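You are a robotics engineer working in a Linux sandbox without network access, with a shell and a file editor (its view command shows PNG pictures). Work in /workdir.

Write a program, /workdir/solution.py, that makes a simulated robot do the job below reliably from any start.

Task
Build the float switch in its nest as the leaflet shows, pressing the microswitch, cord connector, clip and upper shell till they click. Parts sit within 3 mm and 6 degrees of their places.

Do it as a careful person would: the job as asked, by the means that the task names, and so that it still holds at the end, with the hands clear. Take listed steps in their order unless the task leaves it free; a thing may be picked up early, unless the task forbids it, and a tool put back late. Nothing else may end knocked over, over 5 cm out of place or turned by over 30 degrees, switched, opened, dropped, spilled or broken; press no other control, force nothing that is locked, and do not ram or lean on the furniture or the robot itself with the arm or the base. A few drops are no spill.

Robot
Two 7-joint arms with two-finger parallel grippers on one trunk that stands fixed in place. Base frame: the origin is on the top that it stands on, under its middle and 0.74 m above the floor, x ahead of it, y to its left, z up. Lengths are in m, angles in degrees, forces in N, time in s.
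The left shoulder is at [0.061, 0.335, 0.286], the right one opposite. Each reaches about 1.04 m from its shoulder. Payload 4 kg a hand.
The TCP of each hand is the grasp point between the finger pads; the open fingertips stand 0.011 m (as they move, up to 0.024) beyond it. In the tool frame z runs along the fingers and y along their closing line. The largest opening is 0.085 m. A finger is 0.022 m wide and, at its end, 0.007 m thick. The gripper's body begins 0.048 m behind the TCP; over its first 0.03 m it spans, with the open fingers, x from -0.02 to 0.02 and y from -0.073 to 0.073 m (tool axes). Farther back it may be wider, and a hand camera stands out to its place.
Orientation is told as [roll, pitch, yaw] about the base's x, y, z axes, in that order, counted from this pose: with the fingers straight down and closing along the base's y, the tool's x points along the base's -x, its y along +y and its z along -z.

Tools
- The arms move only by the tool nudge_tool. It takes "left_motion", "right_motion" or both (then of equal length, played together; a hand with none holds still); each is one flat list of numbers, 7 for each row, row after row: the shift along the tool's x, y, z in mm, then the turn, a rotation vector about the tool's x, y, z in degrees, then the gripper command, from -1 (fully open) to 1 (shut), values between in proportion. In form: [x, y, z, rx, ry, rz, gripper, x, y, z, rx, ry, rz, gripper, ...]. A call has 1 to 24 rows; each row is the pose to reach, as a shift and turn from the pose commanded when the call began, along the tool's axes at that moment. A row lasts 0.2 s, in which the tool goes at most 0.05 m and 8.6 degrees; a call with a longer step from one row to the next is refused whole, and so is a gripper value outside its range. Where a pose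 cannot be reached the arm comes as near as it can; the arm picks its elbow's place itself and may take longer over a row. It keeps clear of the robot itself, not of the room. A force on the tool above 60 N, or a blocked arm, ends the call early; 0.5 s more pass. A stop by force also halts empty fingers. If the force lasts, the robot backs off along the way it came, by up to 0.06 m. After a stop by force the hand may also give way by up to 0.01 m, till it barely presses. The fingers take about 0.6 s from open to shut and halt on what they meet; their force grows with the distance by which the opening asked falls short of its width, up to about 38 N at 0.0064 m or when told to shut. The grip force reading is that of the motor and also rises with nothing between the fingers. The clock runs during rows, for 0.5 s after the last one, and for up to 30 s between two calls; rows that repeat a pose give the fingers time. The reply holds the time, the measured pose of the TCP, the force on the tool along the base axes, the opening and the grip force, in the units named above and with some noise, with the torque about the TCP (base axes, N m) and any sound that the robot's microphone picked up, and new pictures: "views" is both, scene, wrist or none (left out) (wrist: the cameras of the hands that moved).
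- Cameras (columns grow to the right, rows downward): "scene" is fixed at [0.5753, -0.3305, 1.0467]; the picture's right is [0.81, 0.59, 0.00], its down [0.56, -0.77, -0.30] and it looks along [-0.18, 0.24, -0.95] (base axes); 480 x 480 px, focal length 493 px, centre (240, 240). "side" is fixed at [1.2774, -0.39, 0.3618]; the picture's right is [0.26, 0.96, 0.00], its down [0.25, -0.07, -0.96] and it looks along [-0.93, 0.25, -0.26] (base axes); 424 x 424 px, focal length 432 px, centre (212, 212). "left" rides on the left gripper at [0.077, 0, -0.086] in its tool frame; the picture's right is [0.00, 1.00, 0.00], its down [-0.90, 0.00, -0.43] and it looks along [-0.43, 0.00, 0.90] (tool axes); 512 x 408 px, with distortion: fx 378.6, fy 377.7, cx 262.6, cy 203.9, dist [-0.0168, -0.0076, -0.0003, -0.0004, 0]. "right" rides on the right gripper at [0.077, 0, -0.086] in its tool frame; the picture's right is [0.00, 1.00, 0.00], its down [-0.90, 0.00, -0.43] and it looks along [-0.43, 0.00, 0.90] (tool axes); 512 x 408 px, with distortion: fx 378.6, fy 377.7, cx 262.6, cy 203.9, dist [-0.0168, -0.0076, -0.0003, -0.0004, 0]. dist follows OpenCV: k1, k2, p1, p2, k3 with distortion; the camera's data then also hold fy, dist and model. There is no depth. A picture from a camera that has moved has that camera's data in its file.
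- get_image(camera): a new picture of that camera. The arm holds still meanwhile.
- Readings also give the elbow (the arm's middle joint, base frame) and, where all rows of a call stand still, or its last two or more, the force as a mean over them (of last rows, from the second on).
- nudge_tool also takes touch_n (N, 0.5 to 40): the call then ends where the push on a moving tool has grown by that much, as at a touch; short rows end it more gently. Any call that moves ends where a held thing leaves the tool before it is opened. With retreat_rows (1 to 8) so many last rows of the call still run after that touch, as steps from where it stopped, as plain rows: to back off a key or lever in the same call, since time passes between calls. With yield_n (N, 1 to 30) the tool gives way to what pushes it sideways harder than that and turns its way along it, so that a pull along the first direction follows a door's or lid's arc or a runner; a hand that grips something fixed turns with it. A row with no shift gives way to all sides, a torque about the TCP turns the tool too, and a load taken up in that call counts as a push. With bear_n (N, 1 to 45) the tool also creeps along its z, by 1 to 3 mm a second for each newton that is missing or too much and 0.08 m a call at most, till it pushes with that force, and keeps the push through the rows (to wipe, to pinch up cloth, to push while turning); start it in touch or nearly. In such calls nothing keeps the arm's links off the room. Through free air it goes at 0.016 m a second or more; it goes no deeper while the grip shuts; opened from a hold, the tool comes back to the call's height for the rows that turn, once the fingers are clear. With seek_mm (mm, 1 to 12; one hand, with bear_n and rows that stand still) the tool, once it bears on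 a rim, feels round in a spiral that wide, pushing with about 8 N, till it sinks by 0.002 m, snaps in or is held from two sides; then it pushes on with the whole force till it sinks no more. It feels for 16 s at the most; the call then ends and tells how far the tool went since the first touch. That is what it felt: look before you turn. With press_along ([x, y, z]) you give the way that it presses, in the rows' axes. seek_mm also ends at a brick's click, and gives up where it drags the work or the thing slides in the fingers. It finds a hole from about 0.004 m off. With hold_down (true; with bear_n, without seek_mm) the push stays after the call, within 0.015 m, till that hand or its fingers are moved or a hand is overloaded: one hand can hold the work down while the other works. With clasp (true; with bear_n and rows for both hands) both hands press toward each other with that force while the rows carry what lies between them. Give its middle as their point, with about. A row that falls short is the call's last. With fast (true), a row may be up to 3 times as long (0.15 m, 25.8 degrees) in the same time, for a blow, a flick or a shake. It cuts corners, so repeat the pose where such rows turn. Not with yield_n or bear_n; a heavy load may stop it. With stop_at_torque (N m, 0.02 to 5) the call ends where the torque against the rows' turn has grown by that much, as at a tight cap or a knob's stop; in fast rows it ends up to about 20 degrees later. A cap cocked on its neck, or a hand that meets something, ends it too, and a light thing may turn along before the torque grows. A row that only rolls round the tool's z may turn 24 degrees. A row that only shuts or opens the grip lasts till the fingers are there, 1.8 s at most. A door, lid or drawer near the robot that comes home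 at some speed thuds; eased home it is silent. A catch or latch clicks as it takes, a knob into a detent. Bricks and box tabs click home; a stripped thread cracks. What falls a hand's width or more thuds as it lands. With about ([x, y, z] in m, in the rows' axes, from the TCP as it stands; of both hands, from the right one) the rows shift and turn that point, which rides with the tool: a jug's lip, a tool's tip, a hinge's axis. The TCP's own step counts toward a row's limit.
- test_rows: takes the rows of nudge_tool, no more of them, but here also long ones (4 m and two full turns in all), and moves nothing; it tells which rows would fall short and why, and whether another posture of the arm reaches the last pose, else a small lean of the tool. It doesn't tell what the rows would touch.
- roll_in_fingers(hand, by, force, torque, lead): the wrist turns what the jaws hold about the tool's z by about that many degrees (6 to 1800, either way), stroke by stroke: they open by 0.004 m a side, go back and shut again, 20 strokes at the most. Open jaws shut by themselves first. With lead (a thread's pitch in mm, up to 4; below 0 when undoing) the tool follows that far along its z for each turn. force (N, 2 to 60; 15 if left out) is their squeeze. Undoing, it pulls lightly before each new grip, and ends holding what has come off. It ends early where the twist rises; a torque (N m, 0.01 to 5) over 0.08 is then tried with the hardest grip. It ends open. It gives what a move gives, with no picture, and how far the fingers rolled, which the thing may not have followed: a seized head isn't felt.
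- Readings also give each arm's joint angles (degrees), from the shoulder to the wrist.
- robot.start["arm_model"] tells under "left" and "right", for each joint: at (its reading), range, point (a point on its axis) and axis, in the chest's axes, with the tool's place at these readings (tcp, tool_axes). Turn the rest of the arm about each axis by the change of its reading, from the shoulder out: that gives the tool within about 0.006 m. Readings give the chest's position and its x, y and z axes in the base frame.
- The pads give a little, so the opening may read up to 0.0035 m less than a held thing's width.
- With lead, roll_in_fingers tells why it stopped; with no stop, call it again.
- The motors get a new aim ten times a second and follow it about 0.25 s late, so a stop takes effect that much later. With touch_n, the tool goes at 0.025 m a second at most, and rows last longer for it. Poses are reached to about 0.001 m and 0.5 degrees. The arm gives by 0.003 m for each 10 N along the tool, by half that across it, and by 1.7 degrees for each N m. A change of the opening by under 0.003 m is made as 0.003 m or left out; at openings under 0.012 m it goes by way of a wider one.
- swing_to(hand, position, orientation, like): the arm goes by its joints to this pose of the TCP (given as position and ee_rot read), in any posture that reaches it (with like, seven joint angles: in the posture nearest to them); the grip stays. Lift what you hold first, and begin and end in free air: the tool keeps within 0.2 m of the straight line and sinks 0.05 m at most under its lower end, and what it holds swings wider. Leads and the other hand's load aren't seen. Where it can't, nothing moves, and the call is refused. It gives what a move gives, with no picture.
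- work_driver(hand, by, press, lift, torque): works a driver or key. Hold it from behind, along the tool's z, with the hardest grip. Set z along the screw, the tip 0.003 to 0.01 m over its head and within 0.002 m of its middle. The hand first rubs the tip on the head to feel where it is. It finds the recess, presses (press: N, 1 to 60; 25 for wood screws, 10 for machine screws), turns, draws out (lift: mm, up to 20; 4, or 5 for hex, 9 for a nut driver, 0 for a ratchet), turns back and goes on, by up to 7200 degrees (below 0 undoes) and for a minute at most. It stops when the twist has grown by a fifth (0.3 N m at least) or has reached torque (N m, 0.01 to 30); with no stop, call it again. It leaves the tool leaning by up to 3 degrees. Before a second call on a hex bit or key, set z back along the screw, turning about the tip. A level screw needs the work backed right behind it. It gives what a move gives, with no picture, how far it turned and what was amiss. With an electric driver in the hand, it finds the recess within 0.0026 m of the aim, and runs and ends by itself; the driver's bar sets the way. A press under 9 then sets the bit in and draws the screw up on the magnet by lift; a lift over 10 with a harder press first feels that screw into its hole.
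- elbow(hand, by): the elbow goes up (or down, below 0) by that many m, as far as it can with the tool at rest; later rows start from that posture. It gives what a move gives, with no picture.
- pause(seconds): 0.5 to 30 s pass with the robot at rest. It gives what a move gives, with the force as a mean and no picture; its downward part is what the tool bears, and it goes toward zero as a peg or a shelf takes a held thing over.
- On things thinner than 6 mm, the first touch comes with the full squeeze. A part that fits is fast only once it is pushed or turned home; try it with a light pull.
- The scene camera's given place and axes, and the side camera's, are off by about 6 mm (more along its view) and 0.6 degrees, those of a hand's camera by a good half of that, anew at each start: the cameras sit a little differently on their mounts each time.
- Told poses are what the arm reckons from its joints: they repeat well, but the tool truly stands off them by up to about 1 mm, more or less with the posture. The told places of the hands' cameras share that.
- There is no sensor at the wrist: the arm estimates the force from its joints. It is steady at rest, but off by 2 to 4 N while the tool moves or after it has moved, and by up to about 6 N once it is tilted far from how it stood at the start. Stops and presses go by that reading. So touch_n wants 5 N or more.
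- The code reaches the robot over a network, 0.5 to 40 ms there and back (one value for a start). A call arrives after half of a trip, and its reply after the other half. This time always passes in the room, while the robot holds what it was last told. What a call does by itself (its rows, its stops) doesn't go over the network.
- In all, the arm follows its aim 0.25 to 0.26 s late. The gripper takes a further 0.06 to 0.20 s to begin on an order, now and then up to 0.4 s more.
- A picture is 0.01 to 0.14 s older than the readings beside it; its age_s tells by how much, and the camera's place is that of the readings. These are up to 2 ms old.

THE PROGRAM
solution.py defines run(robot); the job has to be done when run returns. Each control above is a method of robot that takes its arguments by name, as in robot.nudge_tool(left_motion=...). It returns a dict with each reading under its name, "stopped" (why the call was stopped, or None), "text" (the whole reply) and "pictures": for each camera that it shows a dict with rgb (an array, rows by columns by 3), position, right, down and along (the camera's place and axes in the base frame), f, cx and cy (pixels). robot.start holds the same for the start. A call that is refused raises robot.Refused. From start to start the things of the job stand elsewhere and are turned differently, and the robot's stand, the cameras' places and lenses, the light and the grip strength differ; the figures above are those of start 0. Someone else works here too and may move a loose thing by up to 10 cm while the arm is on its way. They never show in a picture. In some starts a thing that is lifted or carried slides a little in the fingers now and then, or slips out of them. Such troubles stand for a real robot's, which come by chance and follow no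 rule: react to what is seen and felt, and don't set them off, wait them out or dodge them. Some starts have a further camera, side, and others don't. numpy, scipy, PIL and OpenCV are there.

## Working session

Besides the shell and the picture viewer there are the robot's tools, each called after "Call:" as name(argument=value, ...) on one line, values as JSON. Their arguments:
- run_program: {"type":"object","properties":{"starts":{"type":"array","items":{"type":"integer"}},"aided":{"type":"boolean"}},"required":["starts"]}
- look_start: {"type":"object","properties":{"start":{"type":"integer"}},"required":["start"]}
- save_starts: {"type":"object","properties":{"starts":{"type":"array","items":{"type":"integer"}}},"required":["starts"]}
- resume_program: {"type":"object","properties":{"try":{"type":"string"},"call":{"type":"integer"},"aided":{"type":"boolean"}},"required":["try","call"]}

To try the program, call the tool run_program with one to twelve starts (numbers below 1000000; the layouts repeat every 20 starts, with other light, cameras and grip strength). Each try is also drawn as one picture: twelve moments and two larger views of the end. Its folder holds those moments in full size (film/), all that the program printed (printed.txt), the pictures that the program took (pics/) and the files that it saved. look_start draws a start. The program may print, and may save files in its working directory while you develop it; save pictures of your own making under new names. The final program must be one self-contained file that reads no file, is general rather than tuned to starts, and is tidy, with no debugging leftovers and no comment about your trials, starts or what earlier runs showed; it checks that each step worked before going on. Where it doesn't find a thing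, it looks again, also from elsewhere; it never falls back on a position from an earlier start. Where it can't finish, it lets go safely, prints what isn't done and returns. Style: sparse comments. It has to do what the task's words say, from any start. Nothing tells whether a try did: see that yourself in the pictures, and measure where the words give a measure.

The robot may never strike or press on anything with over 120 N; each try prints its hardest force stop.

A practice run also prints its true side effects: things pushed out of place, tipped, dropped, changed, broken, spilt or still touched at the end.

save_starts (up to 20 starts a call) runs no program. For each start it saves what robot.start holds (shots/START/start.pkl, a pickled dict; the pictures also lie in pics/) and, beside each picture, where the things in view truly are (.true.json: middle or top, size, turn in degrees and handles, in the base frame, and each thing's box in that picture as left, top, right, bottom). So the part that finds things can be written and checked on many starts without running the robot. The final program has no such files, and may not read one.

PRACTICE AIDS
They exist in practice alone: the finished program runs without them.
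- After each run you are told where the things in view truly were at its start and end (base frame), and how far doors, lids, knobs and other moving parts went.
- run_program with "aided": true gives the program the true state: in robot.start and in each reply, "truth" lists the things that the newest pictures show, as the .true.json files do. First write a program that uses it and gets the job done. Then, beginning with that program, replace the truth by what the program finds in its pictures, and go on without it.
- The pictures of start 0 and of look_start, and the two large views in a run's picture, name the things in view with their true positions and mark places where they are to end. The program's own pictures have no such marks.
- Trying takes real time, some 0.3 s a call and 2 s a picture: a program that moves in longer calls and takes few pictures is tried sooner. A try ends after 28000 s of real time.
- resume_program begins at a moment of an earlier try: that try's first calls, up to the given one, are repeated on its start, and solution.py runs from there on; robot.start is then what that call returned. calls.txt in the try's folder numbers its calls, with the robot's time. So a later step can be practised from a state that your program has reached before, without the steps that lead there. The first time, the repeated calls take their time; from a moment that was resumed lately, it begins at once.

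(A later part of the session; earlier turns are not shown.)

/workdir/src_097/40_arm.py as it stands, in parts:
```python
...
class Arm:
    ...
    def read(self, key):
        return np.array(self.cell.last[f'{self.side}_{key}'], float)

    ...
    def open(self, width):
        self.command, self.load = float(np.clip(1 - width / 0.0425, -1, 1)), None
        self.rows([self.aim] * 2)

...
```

```bash
cd /workdir && sed -n 1250,1580p solution.py
```

```text
            if arm.other.clearance(rest) < 0.01:
                arm.park()
            arm.other.go(rest)
        arm.go(q)
        if not arm.calibrated:
            arm.calibrate()

    def look_at(self, spot, height=0.07, after=None, arms=None):
        """A picture of a place by the hand that gets there most easily; after a view, from another side."""
        options = []
        for arm in [after.arm] if after else arms or self.arms:
            out = unit(np.r_[spot[:2] - arm.chain.foot, 0])
            for extra, back, tilt in ((0, 0, 0), (0, 0.04, 8), (0.03, 0.07, 20), (0.06, -0.06, -15), (0.08, 0.12, 32)):
                tip = shift(*spot * [1, 1, 0] - back * out + (height + extra) * UP)
                lean_out = twist(np.r_[0, 0, 0, math.radians(tilt) * np.cross(out, UP)])
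                found = []
                for yaw in heading(arm.pose @ DOWN) + (np.arange(90, 271, 45) if after else np.arange(0, 360, 45)):
                    T = tip @ lean_out @ turn(z=yaw) @ DOWN @ shift(0.4 * (height - 0.07), 0, -0.02)
                    q, cost, rest = self.reach(arm, [T], 0.07)
                    if q is not None:
                        travel = np.abs(q - arm.joints).max() / 90 + 0.5 * (arm.other.pose[2, 3] < 0.5)
                        found.append((cost + travel + abs(tilt) / 4, arm, q, rest))
                options += found
                if found:
                    break
        if not options:
            raise Trouble('no hand camera can get there')
        _, arm, q, rest = min(options, key=lambda option: option[0])
        self.bring(arm, q, rest)
        if arm.width < 0.02:
            arm.open(0.06)
        return arm.look()

    def overviews(self):
        """Pictures of the bench: the scene camera's, then a hand camera's from high over one place after another."""
        for arm in self.arms:
            arm.park()
        view = View(self.robot.get_image(camera='scene')['pictures']['scene'])
        view.told, view.body = self.scene_fix @ view.told, self.body()
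        yield view
        for x, y in LOOKOUTS:
            try:
                view = self.look_at(apply(AHEAD if self.nest is None else self.nest, (x, y, 0)), 0.3)
            except Trouble:
                continue
            view.body = self.body(view.arm)
            yield view

    def survey(self):
        """Finds the nest, the leaflet and the parts."""
        for arm in self.arms:
            if arm.pose[2, 3] < 0.35:
                arm.rise(0.36 - arm.pose[2, 3], pace=0.03)
        self.nest = self.leaflet = None
        self.scene_fix, views, charts = np.eye(4), [], []
        for view in self.overviews():
            views.append(view)
            charts.append(self.chart(view))
            if self.nest is None:
                rough, score = charts[-1].nest()
                if score < 0.62:
                    continue
                self.nest, by_scene = rough, view.arm is None
            leaflet, score, source = best_of((*chart.leaflet(self.nest), chart) for chart in charts)
            if score > 0.7 - 0.05 * len(views):
                self.leaflet = leaflet
                if first := self.measure_nest(self.arms):
                    break
                self.nest = self.leaflet = None
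        else:
            raise Trouble('the nest and the leaflet are not to be seen')
        if by_scene:
            self.scene_fix = shift(*(self.nest - rough)[:2, 3])
            views[0].told = self.scene_fix @ views[0].told
        if source is charts[0]:
            self.leaflet = self.scene_fix @ self.leaflet
        self.charts = [self.chart(view) for view in views]
        for part in self.parts:
            spots = sorted((spot for chart in self.charts for spot in chart.spots(part)), key=lambda spot: spot[0])
            part.spot = next((spot for misfit, spot in spots if misfit < 2), None)
        with contextlib.suppress(Trouble):
            self.measure_nest([first.other])

    def measure_nest(self, arms):
        """Takes a close look at the nest; gives the arm that saw it, or None.

        The nest stands on the bench, so its height in the picture is that arm's own error.
        """
        view, found = self.look_at(self.nest[:3, 3], 0.1, arms=arms), []
        for way in (0, 180):
            _, T = ranked(matches(view, NEST, [self.nest @ turn(z=way + a) for a in range(-6, 7, 2)], 0.03))[0]
            found.append(refine(view, NEST, T, 0.015, (4, 4, 2, 0.1, 0.1, 2), yaws=range(-4, 5, 2)))
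        T, share = best_of(found)
        if share < 0.45:
            return None
        self.nest = self.surveyed = upright(T)
        view.arm.correct(-T[2, 3])
        return view.arm

    def home(self, part):
        """Where a part belongs, going by the built part that it sits in."""
        shell, cage, home = self.parts[0], self.parts[3], self.nest @ SEAT @ part.place
        base = cage if part.name in ('striker', 'steel ball', 'clip') else shell
        return home if part is base else upright(base.pose @ inv(base.place) @ part.place, home[2, 3])

    def in_place(self, part, pose):
        """Whether a pose is a part's place, or just above it."""
        off = min((inv(self.home(part)) @ pose @ turn(z=a) for a in part.turns), key=lambda T: abs(heading(T)))
        square = part.round or np.linalg.norm(rotvec(off)) < 4.5
        return square and np.linalg.norm(off[:2, 3]) < part.slack and -0.002 < off[2, 3] < 0.0035

    def sits(self, view, part):
        """Whether a picture shows a part in its place; the ball may lie anywhere along the cage, but is then loose."""
        self.update(view)
        home, others = self.home(part), self.covers(part)
        if part.round:
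            sigma = (1, 0.5, 0.3, 0.01, 0.01, 0.01)
            part.pose, share = best_of(fit([view], part.model, home @ shift(x * MM), sigma, others=others)
                                       for x in range(-7, 9))
            part.loose = not (share > 0.42 and self.in_place(part, part.pose))
            return share > 0.42
        T, share = fit([view], part.model, home, (1.5, 1.5, 1.5, 2, 2, 2), others=others)
        return share > 0.42 and self.in_place(part, T) and not backward(view, part, T, share, others)

    def look_into(self, part, after=None):
        return self.look_at(self.home(part)[:3, 3], self.top() + 0.04, after)

    def update(self, view):
        """Measures the nest again, and the shell and the cage, which have some play."""
        load = view.arm.load
        hand = [load.part.model.faces(view.tool @ load.pose)] if load else []
        sigma, others = (1.5, 1.5, 0.7, 0.05, 0.05, 0.5), self.covers()[1:] + hand
        near = fit([view], NEST, self.nest, sigma, others=others)
        afresh = refine(view, NEST, self.surveyed, 0.006, sigma, others, yaws=(-1, 0, 1))
        nest, share = afresh if afresh[1] > near[1] + 0.03 else near
        moved = upright(nest, nest[2, 3]) @ inv(self.nest) if share > 0.45 else np.eye(4)
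        self.nest = moved @ self.nest
        for part in self.built:
            part.pose = moved @ part.pose
        for k, part in enumerate(self.built):
            if part.name in ('lower shell', 'ball cage'):
                T, share = fit([view], part.model, part.pose, (0.7, 0.7, 0.1, 0.05, 0.05, 0.7),
                               others=self.covers(part) + hand, spreads=(2, 1.5, 1, 0.8))
                if share > 0.42:
                    moved = upright(T, part.pose[2, 3]) @ inv(part.pose)
                    for later in self.built[k:]:
                        later.pose = moved @ later.pose

    def track(self, view, part, reach):
        """Measures a part again that should be where it was."""
        T, share = refine(view, part.model, part.pose, reach, FLAT if on_bench(part.pose) else (2, 2, 0.7, 1, 1, 3))
        if share < 0.7 * part.least or backward(view, part, T, share):
            part.astray |= part.misses > 1
            raise Trouble(f'the {part.name} is not as it was seen')
        part.pose = frame(part.pose[:3, :3], T[:3, 3]) if part.round else T

    def recognise(self, view, chart, part, spot):
        """The pose of a part that stands on the bench within 2 cm of a spot, or None."""
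        yaws = [0] if part.round else range(0, 360 // len(part.turns), 8)
        found = []
        for _, T in ranked(matches(view, part.model, [shift(*spot[:2]) @ turn(z=yaw) for yaw in yaws], 0.02)):
            if len(found) < 4 and all(abs(wrap(heading(T) - heading(tried))) > 20 for tried, _ in found):
                found.append(refine(view, part.model, T, 0.006, FLAT, yaws=(0, -4, 4)))
        T, share = best_of(found + [refine(view, part.model, best_of(found)[0] @ part.half_turn, 0.003, FLAT)])
        misfit = chart.mismatch(part, apply(T, part.model.middle))
        if share < part.least or misfit > (25 if share > 0.65 else 9):
            return None
        return shift(*T[:3, 3]) if part.round else T

    def places(self, part):
        """Where to look for a part: where it was, then wherever a fresh overview shows something like it."""
        if part.spot is not None:
            yield part.spot
        for limit in (2.5, 6):
            for view in self.overviews():
                spots = self.chart(view).spots(part)
                yield from [spot for misfit, spot in spots[:3] if misfit < limit + 4 * (len(spots) == 1)]
            part.astray = True
            yield self.nest[:3, 3]

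    def find(self, part):
        """Measures where a part lies, and the parts that stand close by."""
        part.pose = None
        for spot in self.places(part):
            view = self.look_at(spot, 0.1 if part.astray else 0.07)
            chart = self.chart(view)
            if part.astray:
                poses = [self.recognise_astray(view, part)]
            else:
                poses = (self.recognise(view, chart, part, s) for s in [s for _, s in chart.spots(part)[:2]] + [spot])
            part.pose = next((T for T in poses if T is not None), None)
            if part.pose is not None:
                part.spot = apply(part.pose, part.model.middle) * [1, 1, 0]
                for other in self.parts:
                    if other is not part and other not in self.built:
                        self.notice(view, chart, other, part)
                return
        part.steps += 3
        raise Trouble(f'the {part.name} is nowhere to be seen')

    def notice(self, view, chart, other, part):
        for misfit, spot in chart.spots(other)[:1]:
            if misfit < 3 and part.radius < np.linalg.norm(spot - part.spot) < part.radius + other.radius + 0.04:
                T = self.recognise(view, chart, other, spot)
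                if T is not None and np.linalg.norm(T[:3, 3] - part.spot) > part.radius:
                    other.pose, other.spot = T, T[:3, 3]

    def guesses(self, view, chart, part, relief):
        """Ways in which a part may lie on the bench or the nest, going by one picture; the likeliest first."""
        over_nest = apply(self.nest, [(x * MM, y * MM, 0) for x in range(-75, 90, 40) for y in (-40, 0, 40)])
        over_nest[:, 2] = 0.7 * relief.under(over_nest)
        spots = [spot for _, spot in chart.spots(part)[:3]] + list(over_nest[view.inside(view.project(over_nest), 20)])
        hits = [hit for spot in spots
                for hit in matches(view, part.model, [shift(*spot) @ T for T in part.lies()], 0.025)]
        return part.distinct(ranked((score * self.vacancy(part, T), T) for score, T in hits if score > 1.5), 16, 25)

    def vacancy(self, part, T):
        """The trust in a pose of a part, which is less where another part was seen."""
        middle = apply(T, part.model.middle)
        taken = any(np.linalg.norm((middle - other.spot)[:2]) < other.radius + 0.004
                    for other in self.parts if other is not part and other.spot is not None)
        return 0.7 if taken else 1.0

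    def misfit(self, view, bench, part, T):
        """How far a picture's colour is from a part's where that would show; all blacks count alike."""
        colour = np.maximum(surface_colour(view, part.model, T, self.covers()) - bench, [-0.85, -np.inf, -np.inf])
        return part.mismatch(colour, in_nest=np.linalg.norm((T - self.nest)[:2, 3]) < 0.07)

    def judge(self, views, bench, part, T, trust):
        """A pose with its score and with the share of its edges that two views show, each times the trust in it."""
        score, share = agreement(views, part.model, T, self.covers())
        possible = (self.misfit(views[0], bench, part, T) < (15 if part.vivid else 25)
                    and apply(T, part.model.vertices)[:, 2].min() > -0.004)
        trust *= self.vacancy(part, T) * possible
        return T, score * trust, share * trust

    def askew(self, view, part):
        """The pose in which a picture shows a part lying on its place, as a list of one or none."""
        middle = shift(*part.model.middle)
        poses = [self.home(part) @ middle @ shift(z=0.003) @ turn(*by) @ inv(middle)
                 for by in itertools.product([0] if part.round else range(-20, 21, 10), repeat=3)]
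        hits = ranked(matches(view, part.model, poses, 0.006, self.covers()))[:4]
        T, share = best_of(settle([view], part, T, self.covers()) for _, T in hits)
        return [T] if share > 0.5 else []

    def recognise_astray(self, view, part):
        """The pose of a part that may lie anyhow, from a picture and a second one from another side; or None."""
        chart, model, relief = self.chart(view), part.model, self.relief(part)
        landed = []
        if self.misfit(view, chart.bench, part, self.home(part)) < 15:
            if self.sits(view, part) and self.sits(self.look_into(part, after=view), part):
                return self.home(part)
            landed = self.askew(view, part)
        known = [(NEST, self.nest)] + [(other.model, other.pose) for other in self.built]
        sifted = [sift(view, part, chart.bench, known)]
        guesses = landed + self.guesses(sifted[0], chart, part, relief)
        if not guesses:
            return None
        views, found = [view, self.look_at(apply(guesses[0], model.middle), 0.1, after=view)], [(None, 0, 0)]
        for T in guesses:
            ray = apply(T, model.middle) - view.pose[:3, 3]
            T = shift(*-ray * apply(T, model.vertices)[:, 2].min() / ray[2]) @ T
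            if not relief.under(apply(T, [model.middle]))[0]:
                T, _ = refine(view, model, T, 0.003, FLAT, self.covers(), yaws=(0, -4, 4))
                T, _ = fit(views, model, T, FLAT, shift(*T[:3, 3]), self.covers())
                found.append(self.judge(views, chart.bench, part, T, 1.0))
        sifted.append(sift(views[1], part, chart.bench, known))
        tried = []
        for middle in (apply(T, model.middle) for T in guesses):
            if best_of(found)[2] < 0.5 and len(tried) < 2 and all(np.linalg.norm(middle - p) > 0.02 for p in tried):
                tried.append(middle)
                for T in landed * (len(tried) == 1) + tumble(sifted, part, middle):
                    T, _ = settle(views, part, T, self.covers())
                    propped = relief.under(apply(T, model.vertices)).any()
                    found.append(self.judge(views, chart.bench, part, T, 0.9 if propped else 0.7))
        T, _, share = best_of(found)
        if share < 0.9 * part.least:
            return None
        if part.flip is None:
            return shift(*T[:3, 3]) if part.round else T
        return max((T, T @ part.flip),
                   key=lambda S: 0.02 * S[:3, 2] @ part.top + part.printed * sum(print_shows(v, S) for v in views))

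# ---------------------------------------------------------------- handling

# The fingers come down a stand's z and close along its y. Lie is how the part is to be set down; None means fitted.
Grip = collections.namedtuple('Grip', 'pose stand width top height limit tilt lie')
Grasp = collections.namedtuple('Grasp', 'cost arm posture rest grip hold opening')
TILTS = sorted(itertools.product(range(-56, 57, 8), range(-18, 19, 6)), key=lambda t: abs(t[0]) + 2.5 * abs(t[1]))
SEATED = 0.0035
WIDEST = 0.07
BENT = 32  # an elbow angle that leaves some reach to spare
STEPS = 16


class Load:
    """A part in the fingers, with its pose in the tool; another pose has to fit proof times better to be believed."""

    def __init__(self, part, grip, pose):
        self.part, self.width, self.lie, self.pose, self.skew = part, grip.width, grip.lie, pose, np.eye(4)
        self.pads, self.picked = shift(z=tip_reach(grip.width) - 0.004), grip.pose
        self.slide, self.proof, self.landings = np.eye(4), 1.33, 0

    def measure(self, view, guesses, others=()):
        """The pose as a picture alone has it, and the share of the edges found."""
        sigma = (2, 0.3, 2, 0.3, 0.1 if self.part.round else 5, 0.7)
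        pads = view.tool @ self.pads
        T, share = best_of(fit([view], self.part.model, view.tool @ T, sigma, pads, others) for T in guesses)
        return inv(view.tool) @ T, share

    def follow(self, view, others):
        """Measures it again, with the skew of the first such measurement taken out; tells whether it has slid."""
        model, was = self.part.model, self.skew @ self.pose
        _, kept = fit([view], model, view.tool @ was, (0.1,) * 6, others=others, spreads=(1, 1))
        swung = [view.tool @ self.pads @ turn(y=a) @ inv(self.pads) @ was
                 for a in ([0] if self.part.round else range(-32, 33, 4))]
        hits = [inv(view.tool) @ T for _, T in ranked(matches(view, model, swung, 0.008, others, level=False))[:3]]
        sunk = [shift(z=z * MM) @ inv(slide) @ was for slide in (np.eye(4), self.slide) for z in range(-1, 4)]
        now, share = self.measure(view, sunk + [shift(y=(was - T)[1, 3]) @ T for T in hits], others)
        moved = np.percentile(np.abs(np.r_[0, Edges(view, model, view.tool @ was, 0).moved(view.tool @ now)]), 90)
        slid = share > max(self.proof * kept, 0.3) and moved > 1.2
        if slid:
            self.pose, self.slide, self.proof = inv(self.skew) @ now, now @ inv(was), min(self.proof, 1.15)
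        return slid


def stand_in(part, across, up):
    """A frame under a part's middle with y and z along two directions in it, and the part's width and height there."""
    R = frame(np.array([np.cross(across, up), across, up]).T)
    pts = apply(inv(R), part.model.vertices)
    low, high = pts.min(0), pts.max(0)
```

```bash
cd /workdir && sed -i 's/\btrial\b/draw/g' src/40_arm.py && grep -n '\bdraw\b' src/*.py | cut -c1-150 && python3 tools/build.py final && python3 -c "
import ast,importlib.util
src=open('solution.py').read(); ast.parse(src)
spec=importlib.util.spec_from_file_location('s','solution.py'); m=importlib.util.module_from_spec(spec); spec.loader.exec_module(m); print('ok',callable(m.run))" && md5sum solution.py && cp solution.py view/final_101.py && cp -r src src_101; rm -rf __pycache__
```

```text
src/40_arm.py:287:        for draw in range(400):
src/40_arm.py:288:            spread = 0.04 + draw * 0.0008
src/40_arm.py:290:            for share in ([rng.uniform(0.2, 0.8)] if draw % 3 == 0 else [rng.uniform(0, 0.3), rng.uniform(0.7, 1)]):
1927 lines
ok True
c10cdeec3e0d1e267d9d76f74ca23a9b  solution.py
```

Call:
run_program(starts=[232,233,234,235,236,237,238,239,240,241,242,243])

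```text
start 232: the program ran to its end; ended at 420 s after 256 calls; force stops 0; side effects: none; picture: runs/101_start232/film.png
truly, at the start (base frame, m): lower shell middle [0.138, -0.203, 0.009], turned -117.0 degrees; ball cage middle [0.449, -0.228, 0.008], turned -19.0 degrees; striker middle [0.379, 0.117, 0.01], turned -3.0 degrees; steel ball middle [0.262, -0.474, 0.01], turned 11.0 degrees; microswitch middle [0.317, 0.034, 0.005], turned 127.0 degrees; cord connector middle [0.345, -0.281, 0.008], turned 117.0 degrees; cage clip middle [0.213, 0.026, 0.008], turned 60.0 degrees; upper shell middle [0.416, -0.097, 0.014], turned 70.0 degrees; leaflet middle [0.653, -0.168, 0.133], turned -72.0 degrees
truly, at the end (base frame, m): lower shell middle [0.3, -0.152, 0.017], turned -90.0 degrees; ball cage middle [0.3, -0.135, 0.02], turned -90.0 degrees; striker middle [0.3, -0.154, 0.025], turned -90.0 degrees; steel ball middle [0.3, -0.133, 0.024], turned 141.0 degrees; microswitch middle [0.3, -0.174, 0.023], turned -90.0 degrees; cord connector middle [0.3, -0.21, 0.022], turned -90.0 degrees; cage clip middle [0.3, -0.135, 0.032], turned 90.0 degrees; upper shell middle [0.3, -0.152, 0.032], turned -90.0 degrees
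Trouble: the steel ball slipped out of the fingers
Trouble: stopped in row 3 (right hand): the held thing left the tool; the commanded pose is now the measured one
The float switch is built.

start 233: the program ran to its end; ended at 392 s after 252 calls; force stops 0; side effects: none; picture: runs/101_start233/film.png
truly, at the start (base frame, m): lower shell middle [0.205, -0.054, 0.009], turned 39.0 degrees; ball cage middle [0.423, -0.169, 0.008], turned 173.0 degrees; striker middle [0.498, 0.039, 0.01], turned 77.0 degrees; steel ball middle [0.535, -0.177, 0.01], turned 5.0 degrees; microswitch middle [0.43, 0.088, 0.005], turned 129.0 degrees; cord connector middle [0.308, -0.059, 0.008], turned 164.0 degrees; cage clip middle [0.623, 0.032, 0.008], turned -50.0 degrees; upper shell middle [0.322, -0.212, 0.014], turned 157.0 degrees; leaflet middle [0.468, 0.313, 0.133], turned 8.0 degrees
truly, at the end (base frame, m): lower shell middle [0.452, -0.05, 0.017], turned 0.0 degrees; ball cage middle [0.434, -0.05, 0.02], turned 0.0 degrees; striker middle [0.455, -0.049, 0.025], turned 1.0 degrees; steel ball middle [0.431, -0.05, 0.024], turned -35.0 degrees; microswitch middle [0.474, -0.05, 0.023], turned 0.0 degrees; cord connector middle [0.51, -0.05, 0.022], turned -1.0 degrees; cage clip middle [0.434, -0.05, 0.032], turned 0.0 degrees; upper shell middle [0.452, -0.05, 0.032], turned 0.0 degrees
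The float switch is built.

start 234: the program ran to its end; ended at 542 s after 325 calls; force stops 0; side effects: none; picture: runs/101_start234/film.png
truly, at the start (base frame, m): lower shell middle [0.333, -0.12, 0.009], turned 136.0 degrees; ball cage middle [0.175, -0.073, 0.008], turned -61.0 degrees; striker middle [0.651, 0.001, 0.01], turned 92.0 degrees; steel ball middle [0.726, -0.235, 0.01], turned -139.0 degrees; microswitch middle [0.539, -0.152, 0.005], turned -144.0 degrees; cord connector middle [0.526, -0.218, 0.008], turned 38.0 degrees; cage clip middle [0.375, 0.062, 0.008], turned 57.0 degrees; upper shell middle [0.754, -0.021, 0.014], turned 97.0 degrees; leaflet middle [0.472, 0.294, 0.133], turned -6.0 degrees
truly, at the end (base frame, m): lower shell middle [0.502, -0.05, 0.017], turned 0.0 degrees; ball cage middle [0.484, -0.05, 0.02], turned 0.0 degrees; striker middle [0.505, -0.051, 0.025], turned 0.0 degrees; steel ball middle [0.482, -0.05, 0.024], turned -100.0 degrees; microswitch middle [0.524, -0.05, 0.023], turned 1.0 degrees; cord connector middle [0.56, -0.05, 0.022], turned 0.0 degrees; cage clip middle [0.484, -0.05, 0.032], turned 0.0 degrees; upper shell middle [0.502, -0.05, 0.032], turned 0.0 degrees
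Trouble: the lower shell slipped out of the fingers
The float switch is built.

start 235: the program ran to its end; ended at 610 s after 334 calls; force stops 0; side effects: none; picture: runs/101_start235/film.png
truly, at the start (base frame, m): lower shell middle [0.294, -0.111, 0.009], turned 132.0 degrees; ball cage middle [0.295, -0.383, 0.008], turned -80.0 degrees; striker middle [0.412, -0.199, 0.01], turned 49.0 degrees; steel ball middle [0.392, -0.329, 0.01], turned 20.0 degrees; microswitch middle [0.125, -0.1, 0.005], turned -22.0 degrees; cord connector middle [0.424, -0.392, 0.008], turned -27.0 degrees; cage clip middle [0.18, -0.315, 0.008], turned 138.0 degrees; upper shell middle [0.512, -0.293, 0.014], turned 62.0 degrees; leaflet middle [0.497, 0.011, 0.133], turned -39.0 degrees
truly, at the end (base frame, m): lower shell middle [0.213, -0.214, 0.017], turned -45.0 degrees; ball cage middle [0.201, -0.201, 0.02], turned -45.0 degrees; striker middle [0.216, -0.216, 0.025], turned -45.0 degrees; steel ball middle [0.199, -0.199, 0.024], turned -111.0 degrees; microswitch middle [0.229, -0.229, 0.023], turned -45.0 degrees; cord connector middle [0.254, -0.255, 0.022], turned -46.0 degrees; cage clip middle [0.201, -0.201, 0.032], turned 135.0 degrees; upper shell middle [0.213, -0.213, 0.032], turned -45.0 degrees
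The float switch is built.

start 236: the program ran to its end; ended at 495 s after 311 calls; force stops 0; side effects: none; picture: runs/101_start236/film.png
truly, at the start (base frame, m): lower shell middle [0.122, -0.034, 0.009], turned -33.0 degrees; ball cage middle [0.518, 0.071, 0.008], turned -35.0 degrees; striker middle [0.266, 0.011, 0.01], turned 175.0 degrees; steel ball middle [0.34, 0.066, 0.01], turned -15.0 degrees; microswitch middle [0.205, 0.11, 0.005], turned 5.0 degrees; cord connector middle [0.5, -0.227, 0.008], turned -11.0 degrees; cage clip middle [0.253, -0.083, 0.008], turned 26.0 degrees; upper shell middle [0.641, -0.102, 0.014], turned 105.0 degrees; leaflet middle [0.393, 0.26, 0.133], turned 3.0 degrees
truly, at the end (base frame, m): lower shell middle [0.402, -0.05, 0.017], turned 0.0 degrees; ball cage middle [0.384, -0.05, 0.02], turned 0.0 degrees; striker middle [0.405, -0.05, 0.025], turned -1.0 degrees; steel ball middle [0.381, -0.05, 0.024], turned -15.0 degrees; microswitch middle [0.424, -0.05, 0.023], turned 0.0 degrees; cord connector middle [0.46, -0.05, 0.022], turned 0.0 degrees; cage clip middle [0.384, -0.05, 0.032], turned 0.0 degrees; upper shell middle [0.402, -0.05, 0.032], turned 0.0 degrees
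Trouble: the lower shell is not as it was seen
The float switch is built.

start 237: the program ran to its end; ended at 662 s after 365 calls; force stops 0; side effects: none; picture: runs/101_start237/film.png
truly, at the start (base frame, m): lower shell middle [0.237, -0.215, 0.009], turned -153.0 degrees; ball cage middle [0.228, -0.037, 0.008], turned 174.0 degrees; striker middle [0.246, 0.037, 0.01], turned 39.0 degrees; steel ball middle [0.603, -0.134, 0.01], turned -58.0 degrees; microswitch middle [0.188, 0.02, 0.005], turned 32.0 degrees; cord connector middle [0.335, -0.267, 0.008], turned -166.0 degrees; cage clip middle [0.464, -0.175, 0.008], turned -143.0 degrees; upper shell middle [0.488, 0.031, 0.014], turned -61.0 degrees; leaflet middle [0.425, 0.257, 0.133], turned -8.0 degrees
truly, at the end (base frame, m): lower shell middle [0.402, -0.1, 0.017], turned 0.0 degrees; ball cage middle [0.385, -0.099, 0.02], turned 0.0 degrees; striker middle [0.405, -0.1, 0.025], turned 0.0 degrees; steel ball middle [0.382, -0.099, 0.024], turned -59.0 degrees; microswitch middle [0.424, -0.1, 0.023], turned 0.0 degrees; cord connector middle [0.46, -0.099, 0.022], turned 0.0 degrees; cage clip middle [0.385, -0.099, 0.032], turned 180.0 degrees; upper shell middle [0.402, -0.1, 0.032], turned 0.0 degrees
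Trouble: the ball cage slipped out of the fingers
Trouble: the ball cage slipped out of the fingers
The float switch is built.

start 238: the program ran to its end; ended at 410 s after 272 calls; force stops 0; side effects: none; picture: runs/101_start238/film.png
truly, at the start (base frame, m): lower shell middle [0.419, 0.093, 0.009], turned -31.0 degrees; ball cage middle [0.41, -0.291, 0.008], turned 68.0 degrees; striker middle [0.361, 0.008, 0.01], turned -75.0 degrees; steel ball middle [0.172, -0.244, 0.01], turned 33.0 degrees; microswitch middle [0.243, 0.118, 0.005], turned -42.0 degrees; cord connector middle [0.301, 0.019, 0.008], turned 66.0 degrees; cage clip middle [0.201, 0.056, 0.008], turned 124.0 degrees; upper shell middle [0.314, -0.427, 0.014], turned 11.0 degrees; leaflet middle [0.652, -0.092, 0.133], turned -84.0 degrees
truly, at the end (base frame, m): lower shell middle [0.3, -0.152, 0.017], turned -90.0 degrees; ball cage middle [0.3, -0.135, 0.02], turned -90.0 degrees; striker middle [0.3, -0.154, 0.025], turned -88.0 degrees; steel ball middle [0.3, -0.131, 0.024], turned 163.0 degrees; microswitch middle [0.3, -0.175, 0.023], turned -89.0 degrees; cord connector middle [0.3, -0.21, 0.022], turned -89.0 degrees; cage clip middle [0.3, -0.135, 0.032], turned 90.0 degrees; upper shell middle [0.3, -0.152, 0.032], turned -90.0 degrees
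The float switch is built.

start 239: the program ran to its end; ended at 573 s after 385 calls; force stops 0; side effects: none; picture: runs/101_start239/film.png
truly, at the start (base frame, m): lower shell middle [0.384, -0.19, 0.009], turned -65.0 degrees; ball cage middle [0.294, -0.211, 0.008], turned -40.0 degrees; striker middle [0.474, -0.254, 0.01], turned -18.0 degrees; steel ball middle [0.57, 0.016, 0.01], turned -27.0 degrees; microswitch middle [0.554, 0.079, 0.005], turned -58.0 degrees; cord connector middle [0.608, -0.203, 0.008], turned 94.0 degrees; cage clip middle [0.23, -0.009, 0.008], turned 26.0 degrees; upper shell middle [0.662, -0.059, 0.014], turned 115.0 degrees; leaflet middle [0.558, 0.25, 0.133], turned 11.0 degrees
truly, at the end (base frame, m): lower shell middle [0.502, -0.1, 0.017], turned 0.0 degrees; ball cage middle [0.484, -0.1, 0.02], turned 0.0 degrees; striker middle [0.506, -0.1, 0.025], turned 1.0 degrees; steel ball middle [0.482, -0.1, 0.024], turned -26.0 degrees; microswitch middle [0.524, -0.1, 0.023], turned 0.0 degrees; cord connector middle [0.56, -0.1, 0.022], turned 1.0 degrees; cage clip middle [0.484, -0.1, 0.032], turned 0.0 degrees; upper shell middle [0.502, -0.1, 0.032], turned 0.0 degrees
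Trouble: the lower shell is not as it was seen
Trouble: the cord connector does not go in
The float switch is built.

start 240: the program ran to its end; ended at 516 s after 124 calls; force stops 0; side effects: none; picture: runs/101_start240/film.png
truly, at the start (base frame, m): lower shell middle [0.15, 0.067, 0.009], turned -81.0 degrees; ball cage middle [0.26, -0.038, 0.008], turned 13.0 degrees; striker middle [0.405, -0.215, 0.01], turned -114.0 degrees; steel ball middle [0.501, -0.2, 0.01], turned -26.0 degrees; microswitch middle [0.28, -0.171, 0.005], turned 154.0 degrees; cord connector middle [0.424, 0.046, 0.008], turned -91.0 degrees; cage clip middle [0.721, -0.03, 0.008], turned 28.0 degrees; upper shell middle [0.514, -0.35, 0.014], turned -64.0 degrees; leaflet middle [0.433, 0.254, 0.133], turned -5.0 degrees
truly, at the end (base frame, m): lower shell middle [0.081, 0.023, 0.009], turned -80.0 degrees; ball cage middle [0.26, -0.038, 0.008], turned 13.0 degrees; striker middle [0.405, -0.215, 0.01], turned -114.0 degrees; steel ball middle [0.501, -0.2, 0.01], turned -26.0 degrees; microswitch middle [0.28, -0.171, 0.005], turned 154.0 degrees; cord connector middle [0.424, 0.046, 0.008], turned -91.0 degrees; cage clip middle [0.721, -0.03, 0.008], turned 28.0 degrees; upper shell middle [0.514, -0.35, 0.014], turned -64.0 degrees
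Trouble: the lower shell is not as it was seen
Trouble: no hand can get at the lower shell
Trouble: no hand can get at the lower shell
Trouble: no hand can get at the lower shell
Trouble: no hand can get at the lower shell
Trouble: no hand can get at the lower shell
Trouble: no hand can get at the lower shell
Trouble: no hand can get at the lower shell
Trouble: no hand can get at the lower shell
Trouble: no hand can get at the lower shell
Trouble: no hand can get at the lower shell
Trouble: no hand can get at the lower shell
Trouble: no hand can get at the lower shell
Trouble: no hand can get at the lower shell
Trouble: no hand can get at the lower shell
Trouble: no hand can get at the lower shell
Not done: lower shell, microswitch, cord connector, ball cage, striker, steel ball, clip, upper shell

start 241: the program ran to its end; ended at 402 s after 256 calls; force stops 0; side effects: none; picture: runs/101_start241/film.png
truly, at the start (base frame, m): lower shell middle [0.41, 0.081, 0.009], turned 147.0 degrees; ball cage middle [0.294, -0.182, 0.008], turned 87.0 degrees; striker middle [0.281, -0.077, 0.01], turned 38.0 degrees; steel ball middle [0.616, -0.081, 0.01], turned -126.0 degrees; microswitch middle [0.184, -0.176, 0.005], turned 151.0 degrees; cord connector middle [0.528, 0.001, 0.008], turned -111.0 degrees; cage clip middle [0.734, -0.087, 0.008], turned 59.0 degrees; upper shell middle [0.399, -0.247, 0.014], turned 166.0 degrees; leaflet middle [0.417, 0.258, 0.133], turned 3.0 degrees
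truly, at the end (base frame, m): lower shell middle [0.452, -0.1, 0.017], turned 0.0 degrees; ball cage middle [0.434, -0.1, 0.02], turned 0.0 degrees; striker middle [0.455, -0.1, 0.025], turned -1.0 degrees; steel ball middle [0.431, -0.1, 0.024], turned -127.0 degrees; microswitch middle [0.474, -0.1, 0.023], turned 0.0 degrees; cord connector middle [0.51, -0.1, 0.022], turned -1.0 degrees; cage clip middle [0.434, -0.1, 0.032], turned -1.0 degrees; upper shell middle [0.452, -0.1, 0.032], turned 0.0 degrees
Trouble: the striker is not as it was seen
The float switch is built.

start 242: the program ran to its end; ended at 410 s after 259 calls; force stops 0; side effects: none; picture: runs/101_start242/film.png
truly, at the start (base frame, m): lower shell middle [0.35, -0.112, 0.009], turned -92.0 degrees; ball cage middle [0.387, 0.141, 0.008], turned -87.0 degrees; striker middle [0.209, 0.006, 0.01], turned -44.0 degrees; steel ball middle [0.564, 0.045, 0.01], turned -83.0 degrees; microswitch middle [0.273, -0.054, 0.005], turned 0.0 degrees; cord connector middle [0.524, 0.041, 0.008], turned -58.0 degrees; cage clip middle [0.723, 0.064, 0.008], turned -30.0 degrees; upper shell middle [0.7, -0.053, 0.014], turned 21.0 degrees; leaflet middle [0.498, 0.31, 0.133], turned -5.0 degrees
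truly, at the end (base frame, m): lower shell middle [0.502, -0.05, 0.017], turned 0.0 degrees; ball cage middle [0.484, -0.05, 0.02], turned 0.0 degrees; striker middle [0.505, -0.049, 0.025], turned 0.0 degrees; steel ball middle [0.481, -0.05, 0.024], turned -83.0 degrees; microswitch middle [0.524, -0.05, 0.023], turned 0.0 degrees; cord connector middle [0.56, -0.05, 0.022], turned 0.0 degrees; cage clip middle [0.484, -0.05, 0.032], turned 0.0 degrees; upper shell middle [0.502, -0.05, 0.032], turned 0.0 degrees
Trouble: the lower shell slipped out of the fingers
The float switch is built.

start 243: the program ran to its end; ended at 369 s after 253 calls; force stops 0; side effects: none; picture: runs/101_start243/film.png
truly, at the start (base frame, m): lower shell middle [0.366, -0.175, 0.009], turned -130.0 degrees; ball cage middle [0.321, -0.013, 0.008], turned -74.0 degrees; striker middle [0.319, 0.104, 0.01], turned -34.0 degrees; steel ball middle [0.739, 0.13, 0.01], turned -36.0 degrees; microswitch middle [0.38, -0.06, 0.005], turned 35.0 degrees; cord connector middle [0.524, -0.183, 0.008], turned 56.0 degrees; cage clip middle [0.537, 0.112, 0.008], turned 80.0 degrees; upper shell middle [0.639, 0.064, 0.014], turned 91.0 degrees; leaflet middle [0.592, 0.299, 0.133], turned -4.0 degrees
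truly, at the end (base frame, m): lower shell middle [0.502, -0.05, 0.017], turned 0.0 degrees; ball cage middle [0.484, -0.05, 0.02], turned 0.0 degrees; striker middle [0.505, -0.049, 0.025], turned 0.0 degrees; steel ball middle [0.481, -0.05, 0.024], turned -76.0 degrees; microswitch middle [0.524, -0.05, 0.023], turned 0.0 degrees; cord connector middle [0.56, -0.05, 0.022], turned 0.0 degrees; cage clip middle [0.484, -0.05, 0.032], turned 0.0 degrees; upper shell middle [0.502, -0.05, 0.032], turned 0.0 degrees
The float switch is built.
```

```bash
cd /workdir && md5sum solution.py && ls runs/101_start240/pics | grep png | head -40 | tr '\n' ' '; sed -n 1,60p runs/101_start240/calls.txt | cut -c1-150; sed -n 760,904p solution.py
```

```text
c10cdeec3e0d1e267d9d76f74ca23a9b  solution.py
000_left.png 000_right.png 000_scene.png 000_side.png 006_scene.png 010_left.png 012_left.png 014_left.png 016_left.png 017_left.png 023_right.png 025_right.png 027_right.png 029_right.png 030_right.png 033_right.png 037_right.png 039_right.png 043_right.png 047_right.png 052_right.png 056_right.png 061_right.png 065_right.png 070_right.png 074_right.png 079_right.png 083_right.png 087_right.png 091_right.png 093_right.png 097_right.png 101_right.png 105_right.png 107_right.png 110_right.png 114_right.png 117_right.png 121_right.png 125_right.png 1 1.4 s nudge_tool
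2 2.5 s nudge_tool
3 6.0 s swing_to
4 8.2 s swing_to
5 8.2 s get_image
6 12.5 s swing_to
7 13.6 s nudge_tool
8 13.6 s get_image
9 15.1 s nudge_tool
10 15.1 s get_image
11 16.4 s nudge_tool
12 16.4 s get_image
13 17.7 s nudge_tool
14 17.7 s get_image
15 17.8 s get_image
16 22.2 s swing_to
17 26.6 s swing_to
18 27.7 s nudge_tool
19 27.7 s get_image
20 28.9 s nudge_tool
21 29.0 s get_image
22 30.4 s nudge_tool
23 30.4 s get_image
24 31.7 s nudge_tool
25 31.7 s get_image
26 31.9 s get_image
27 35.1 s swing_to
28 35.1 s get_image
29 41.0 s swing_to
30 42.3 s nudge_tool
31 42.3 s get_image
32 45.1 s nudge_tool
33 45.1 s get_image
34 46.3 s nudge_tool
35 49.2 s swing_to
36 49.2 s get_image
37 71.6 s nudge_tool
38 72.7 s swing_to
39 72.7 s get_image
40 74.3 s swing_to
41 79.4 s swing_to
42 80.6 s swing_to
43 80.6 s get_image
44 103.7 s swing_to
45 105.8 s swing_to
46 105.8 s get_image
47 107.3 s swing_to
48 112.3 s swing_to
49 113.6 s swing_to
50 113.6 s get_image
51 137.7 s swing_to
52 139.8 s swing_to
53 139.8 s get_image
54 141.4 s swing_to
55 146.4 s swing_to
56 147.7 s swing_to
57 147.7 s get_image
58 172.3 s swing_to
59 174.4 s swing_to
60 174.5 s get_image
                x, y, _ = pts.reshape(-1, 3)[score.argmax()]
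                best = (shift(x, y) @ turn(z=yaw), float(score.max()))
        return best

    def nest(self):
        bright = np.clip(self.colour[..., 0] / 0.12 - 1.2, -1, 1)
        patches = [(oblong(-92, 102, -62, 62), -1), (oblong(-80, 90, -50, 50), 1), (egg(SHELL, 7), -2), (egg(SHELL), 0)]
        T, _ = self.pattern(bright, patches, range(0, 360, 8))
        return self.pattern(bright, patches, heading(T) + np.r_[-6:7:2, 174:187:2])

    def leaflet(self, nest):
        """The middle of the leaflet's foot, with +y toward its back. Paper is bright and has dark marks on it."""
        blank = cv2.morphologyEx(self.colour, cv2.MORPH_CLOSE, np.ones((5, 5)))
        marks = self.mean(np.clip((blank - self.colour) / 0.1 - 0.5, 0, 1), self.known & (blank[..., 0] > 0.25), 0.025)
        paper = np.clip(np.minimum(self.colour / 0.12 - 0.2, marks / 0.025)[..., 0], 0, 2)
        patches = [(oblong(-230, 230, -25, 15), -1), (oblong(-210, 210, 0, 15), 1.7)]

        def faces_nest(pts, yaw):
            across, depth = np.moveaxis((pts - nest[:3, 3]) @ turn(z=yaw)[:3, :2], 2, 0)
            return (0.06 < depth) & (depth < 0.45) & (np.abs(across) < 0.35)

        T, _ = self.pattern(paper, patches, range(0, 360, 4), faces_nest)
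        return self.pattern(paper, patches, heading(T) + np.arange(-3, 4), faces_nest)


# ---------------------------------------------------------------- arms

def hand_spheres(opening):
    """Spheres (x, y, z, radius in the tool frame) that cover the gripper and its cameras."""
    half = opening / 2
    rows = [(0, 0, -0.125, 0.045), (0, 0, -0.08, 0.043), (0.077, 0, -0.092, 0.028), (0.05, 0, -0.12, 0.025),
            (0.05, 0.025, -0.165, 0.032), (0.05, -0.025, -0.165, 0.032), (-0.05, 0, -0.11, 0.028)]
    for s in (-1, 1):
        rows += [(0, s * (half + 0.005), 0.005, 0.013), (0, s * (half + 0.012), -0.02, 0.017),
                 (0, s * (half * 0.5 + 0.033), -0.055, 0.022)]
    return np.array(rows)


HAND_POINTS = np.vstack([sphere[:3] + sphere[3] * unit(np.array(list(itertools.product((-1, 0, 1), repeat=3))))
                         for sphere in hand_spheres(0)[:7]])
MAST = np.array([(0, 0, 0.03, 0.06), (0.055, 0, 0.09, 0.04), (-0.08, 0, 0.1, 0.05)]
                + [(-0.005 - 0.2 * z, 0, z, 0.035) for z in np.arange(0.1, 0.7, 0.04)])
HEAD = np.array([(-0.1, 0, 0.72, 0.11)])
MARGIN = 0.008


def gap(a, b):
    """Least distance between two sets of spheres."""
    return (np.linalg.norm(a[:, None, :3] - b[None, :, :3], axis=2) - a[:, None, 3] - b[None, :, 3]).min()


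class Chain:
    """Kinematics of one arm in the base frame."""

    def __init__(self, start, side):
        m = start['arm_model'][side]
        chest = frame(np.array(start['chest axes'], float).T, start['chest position'])
        self.mirror = 1 if side == 'right' else -1
        self.at = np.array(m['at'], float)
        self.low, self.high = np.array(m['range'], float).T
        self.point = apply(chest, m['point'])
        self.axis = unit(np.array(m['axis'], float) @ chest[:3, :3].T)
        self.tool = chest @ frame(Rotation.from_matrix(np.array(m['tool_axes']).T).as_matrix(), m['tcp'])
        self.K = np.array([np.cross(np.eye(3), a) for a in self.axis])
        self.K2 = self.K @ self.K
        self.foot = self.point[0, :2]

    def forward(self, q):
        a = np.radians(q - self.at)[:, None, None]
        steps = np.eye(3) + np.sin(a) * self.K + (1 - np.cos(a)) * self.K2
        R, t = np.eye(3), np.zeros(3)
        pts, axes = np.empty((7, 3)), np.empty((7, 3))
        for i in range(7):
            pts[i], axes[i] = R @ self.point[i] + t, R @ self.axis[i]
            R = R @ steps[i]
            t = pts[i] - R @ self.point[i]
        return frame(R, t) @ self.tool, pts, axes

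    def solve(self, T, swivel=0.0, seed=None):
        """Elbow-up joint angles for a tool pose, with the third joint at swivel; None if out of reach."""
        wrist = T[:3, 3] - 0.3095 * T[:3, 2]
        out = wrist - [*self.foot, self.point[1, 2]]
        span = np.linalg.norm(out)
        if not 0.247 < span < 0.728:
            return None
        if seed is None:
            j1 = self.mirror * math.degrees(math.atan2(out[1], out[0]))
            j4 = 180 - math.degrees(math.acos((0.2758 - span ** 2) / 0.2645))
            j2 = math.degrees(math.acos(out[2] / span) - math.acos((0.0783 + span ** 2) / (0.8416 * span)))
            j7 = wrap(self.mirror * heading(T) - j1)
            seed = [j1, j2, 0, j4, 0, 180 - j2 - j4, j7]
        q = np.array(seed, float)
        free = np.arange(7) != 2
        for _ in range(60):
            q[2] += np.clip(swivel - q[2], -10, 10)
            now, pts, axes = self.forward(q)
            e = np.r_[T[:3, 3] - now[:3, 3], 0.3 * np.radians(rotvec(T @ inv(now)))]
            if np.linalg.norm(e) < 1e-4 and q[2] == swivel:
                q[6] = wrap(q[6])
                return q if self.within(q) else None
            J = np.vstack([np.cross(axes, now[:3, 3] - pts).T, 0.3 * axes.T])[:, free]
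            dq = J.T @ np.linalg.solve(J @ J.T + 2e-5 * np.eye(6), e)
            q[free] += np.degrees(dq * min(1, 0.3 / np.abs(dq).max()))
        return None

    def within(self, q):
        """Whether a posture keeps off the joints' limits and off a straight wrist, where the elbow swings about."""
        margin = np.array([5, 5, 5, 1, 5, 3, 8])
        return bool(np.all(q > self.low + margin) and np.all(q < self.high - margin) and q[5] > 15)

    def spheres(self, q, opening=0.085):
        """Spheres over the base, the links and the hand, and the tool's pose."""
        T, pts, _ = self.forward(q)
        base = np.array([(*self.foot, z, 0.055) for z in np.arange(0.03, 0.32, 0.045)])
        links = [np.c_[np.linspace(pts[a], pts[b], n)[1:], np.full(n - 1, r)]
                 for a, b, n, r in ((1, 3, 9, 0.058), (3, 5, 8, 0.053), (5, 6, 5, 0.046))]
        hand = hand_spheres(opening)
        hand[:, :3] = apply(T, hand[:, :3])
        return base, np.vstack(links), hand, T


class Arm:
    """One arm: its readings, its camera, straight moves of the tool and planned swings."""

    def __init__(self, cell, side):
        self.cell, self.side = cell, side
        self.chain = Chain(cell.robot.start, side)
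        self.command, self.load = -1.0, None
        self.mount, self.calibrated = np.eye(4), False
        self.offset, self.stray, self.gaps, self.lift = np.zeros(3), np.eye(4), [], 0.0
        self.aim = self.pose
        self.register(cell.robot.start['pictures'][side])

    def read(self, key):
        return np.array(self.cell.last[f'{self.side}_{key}'], float)

    @property
    def pose(self):
        return shift(*self.read('position') - self.offset) @ turn(*self.read('ee_rot')) @ DOWN

    @property
    def joints(self):
        return self.read('joint angles')

    @property
```

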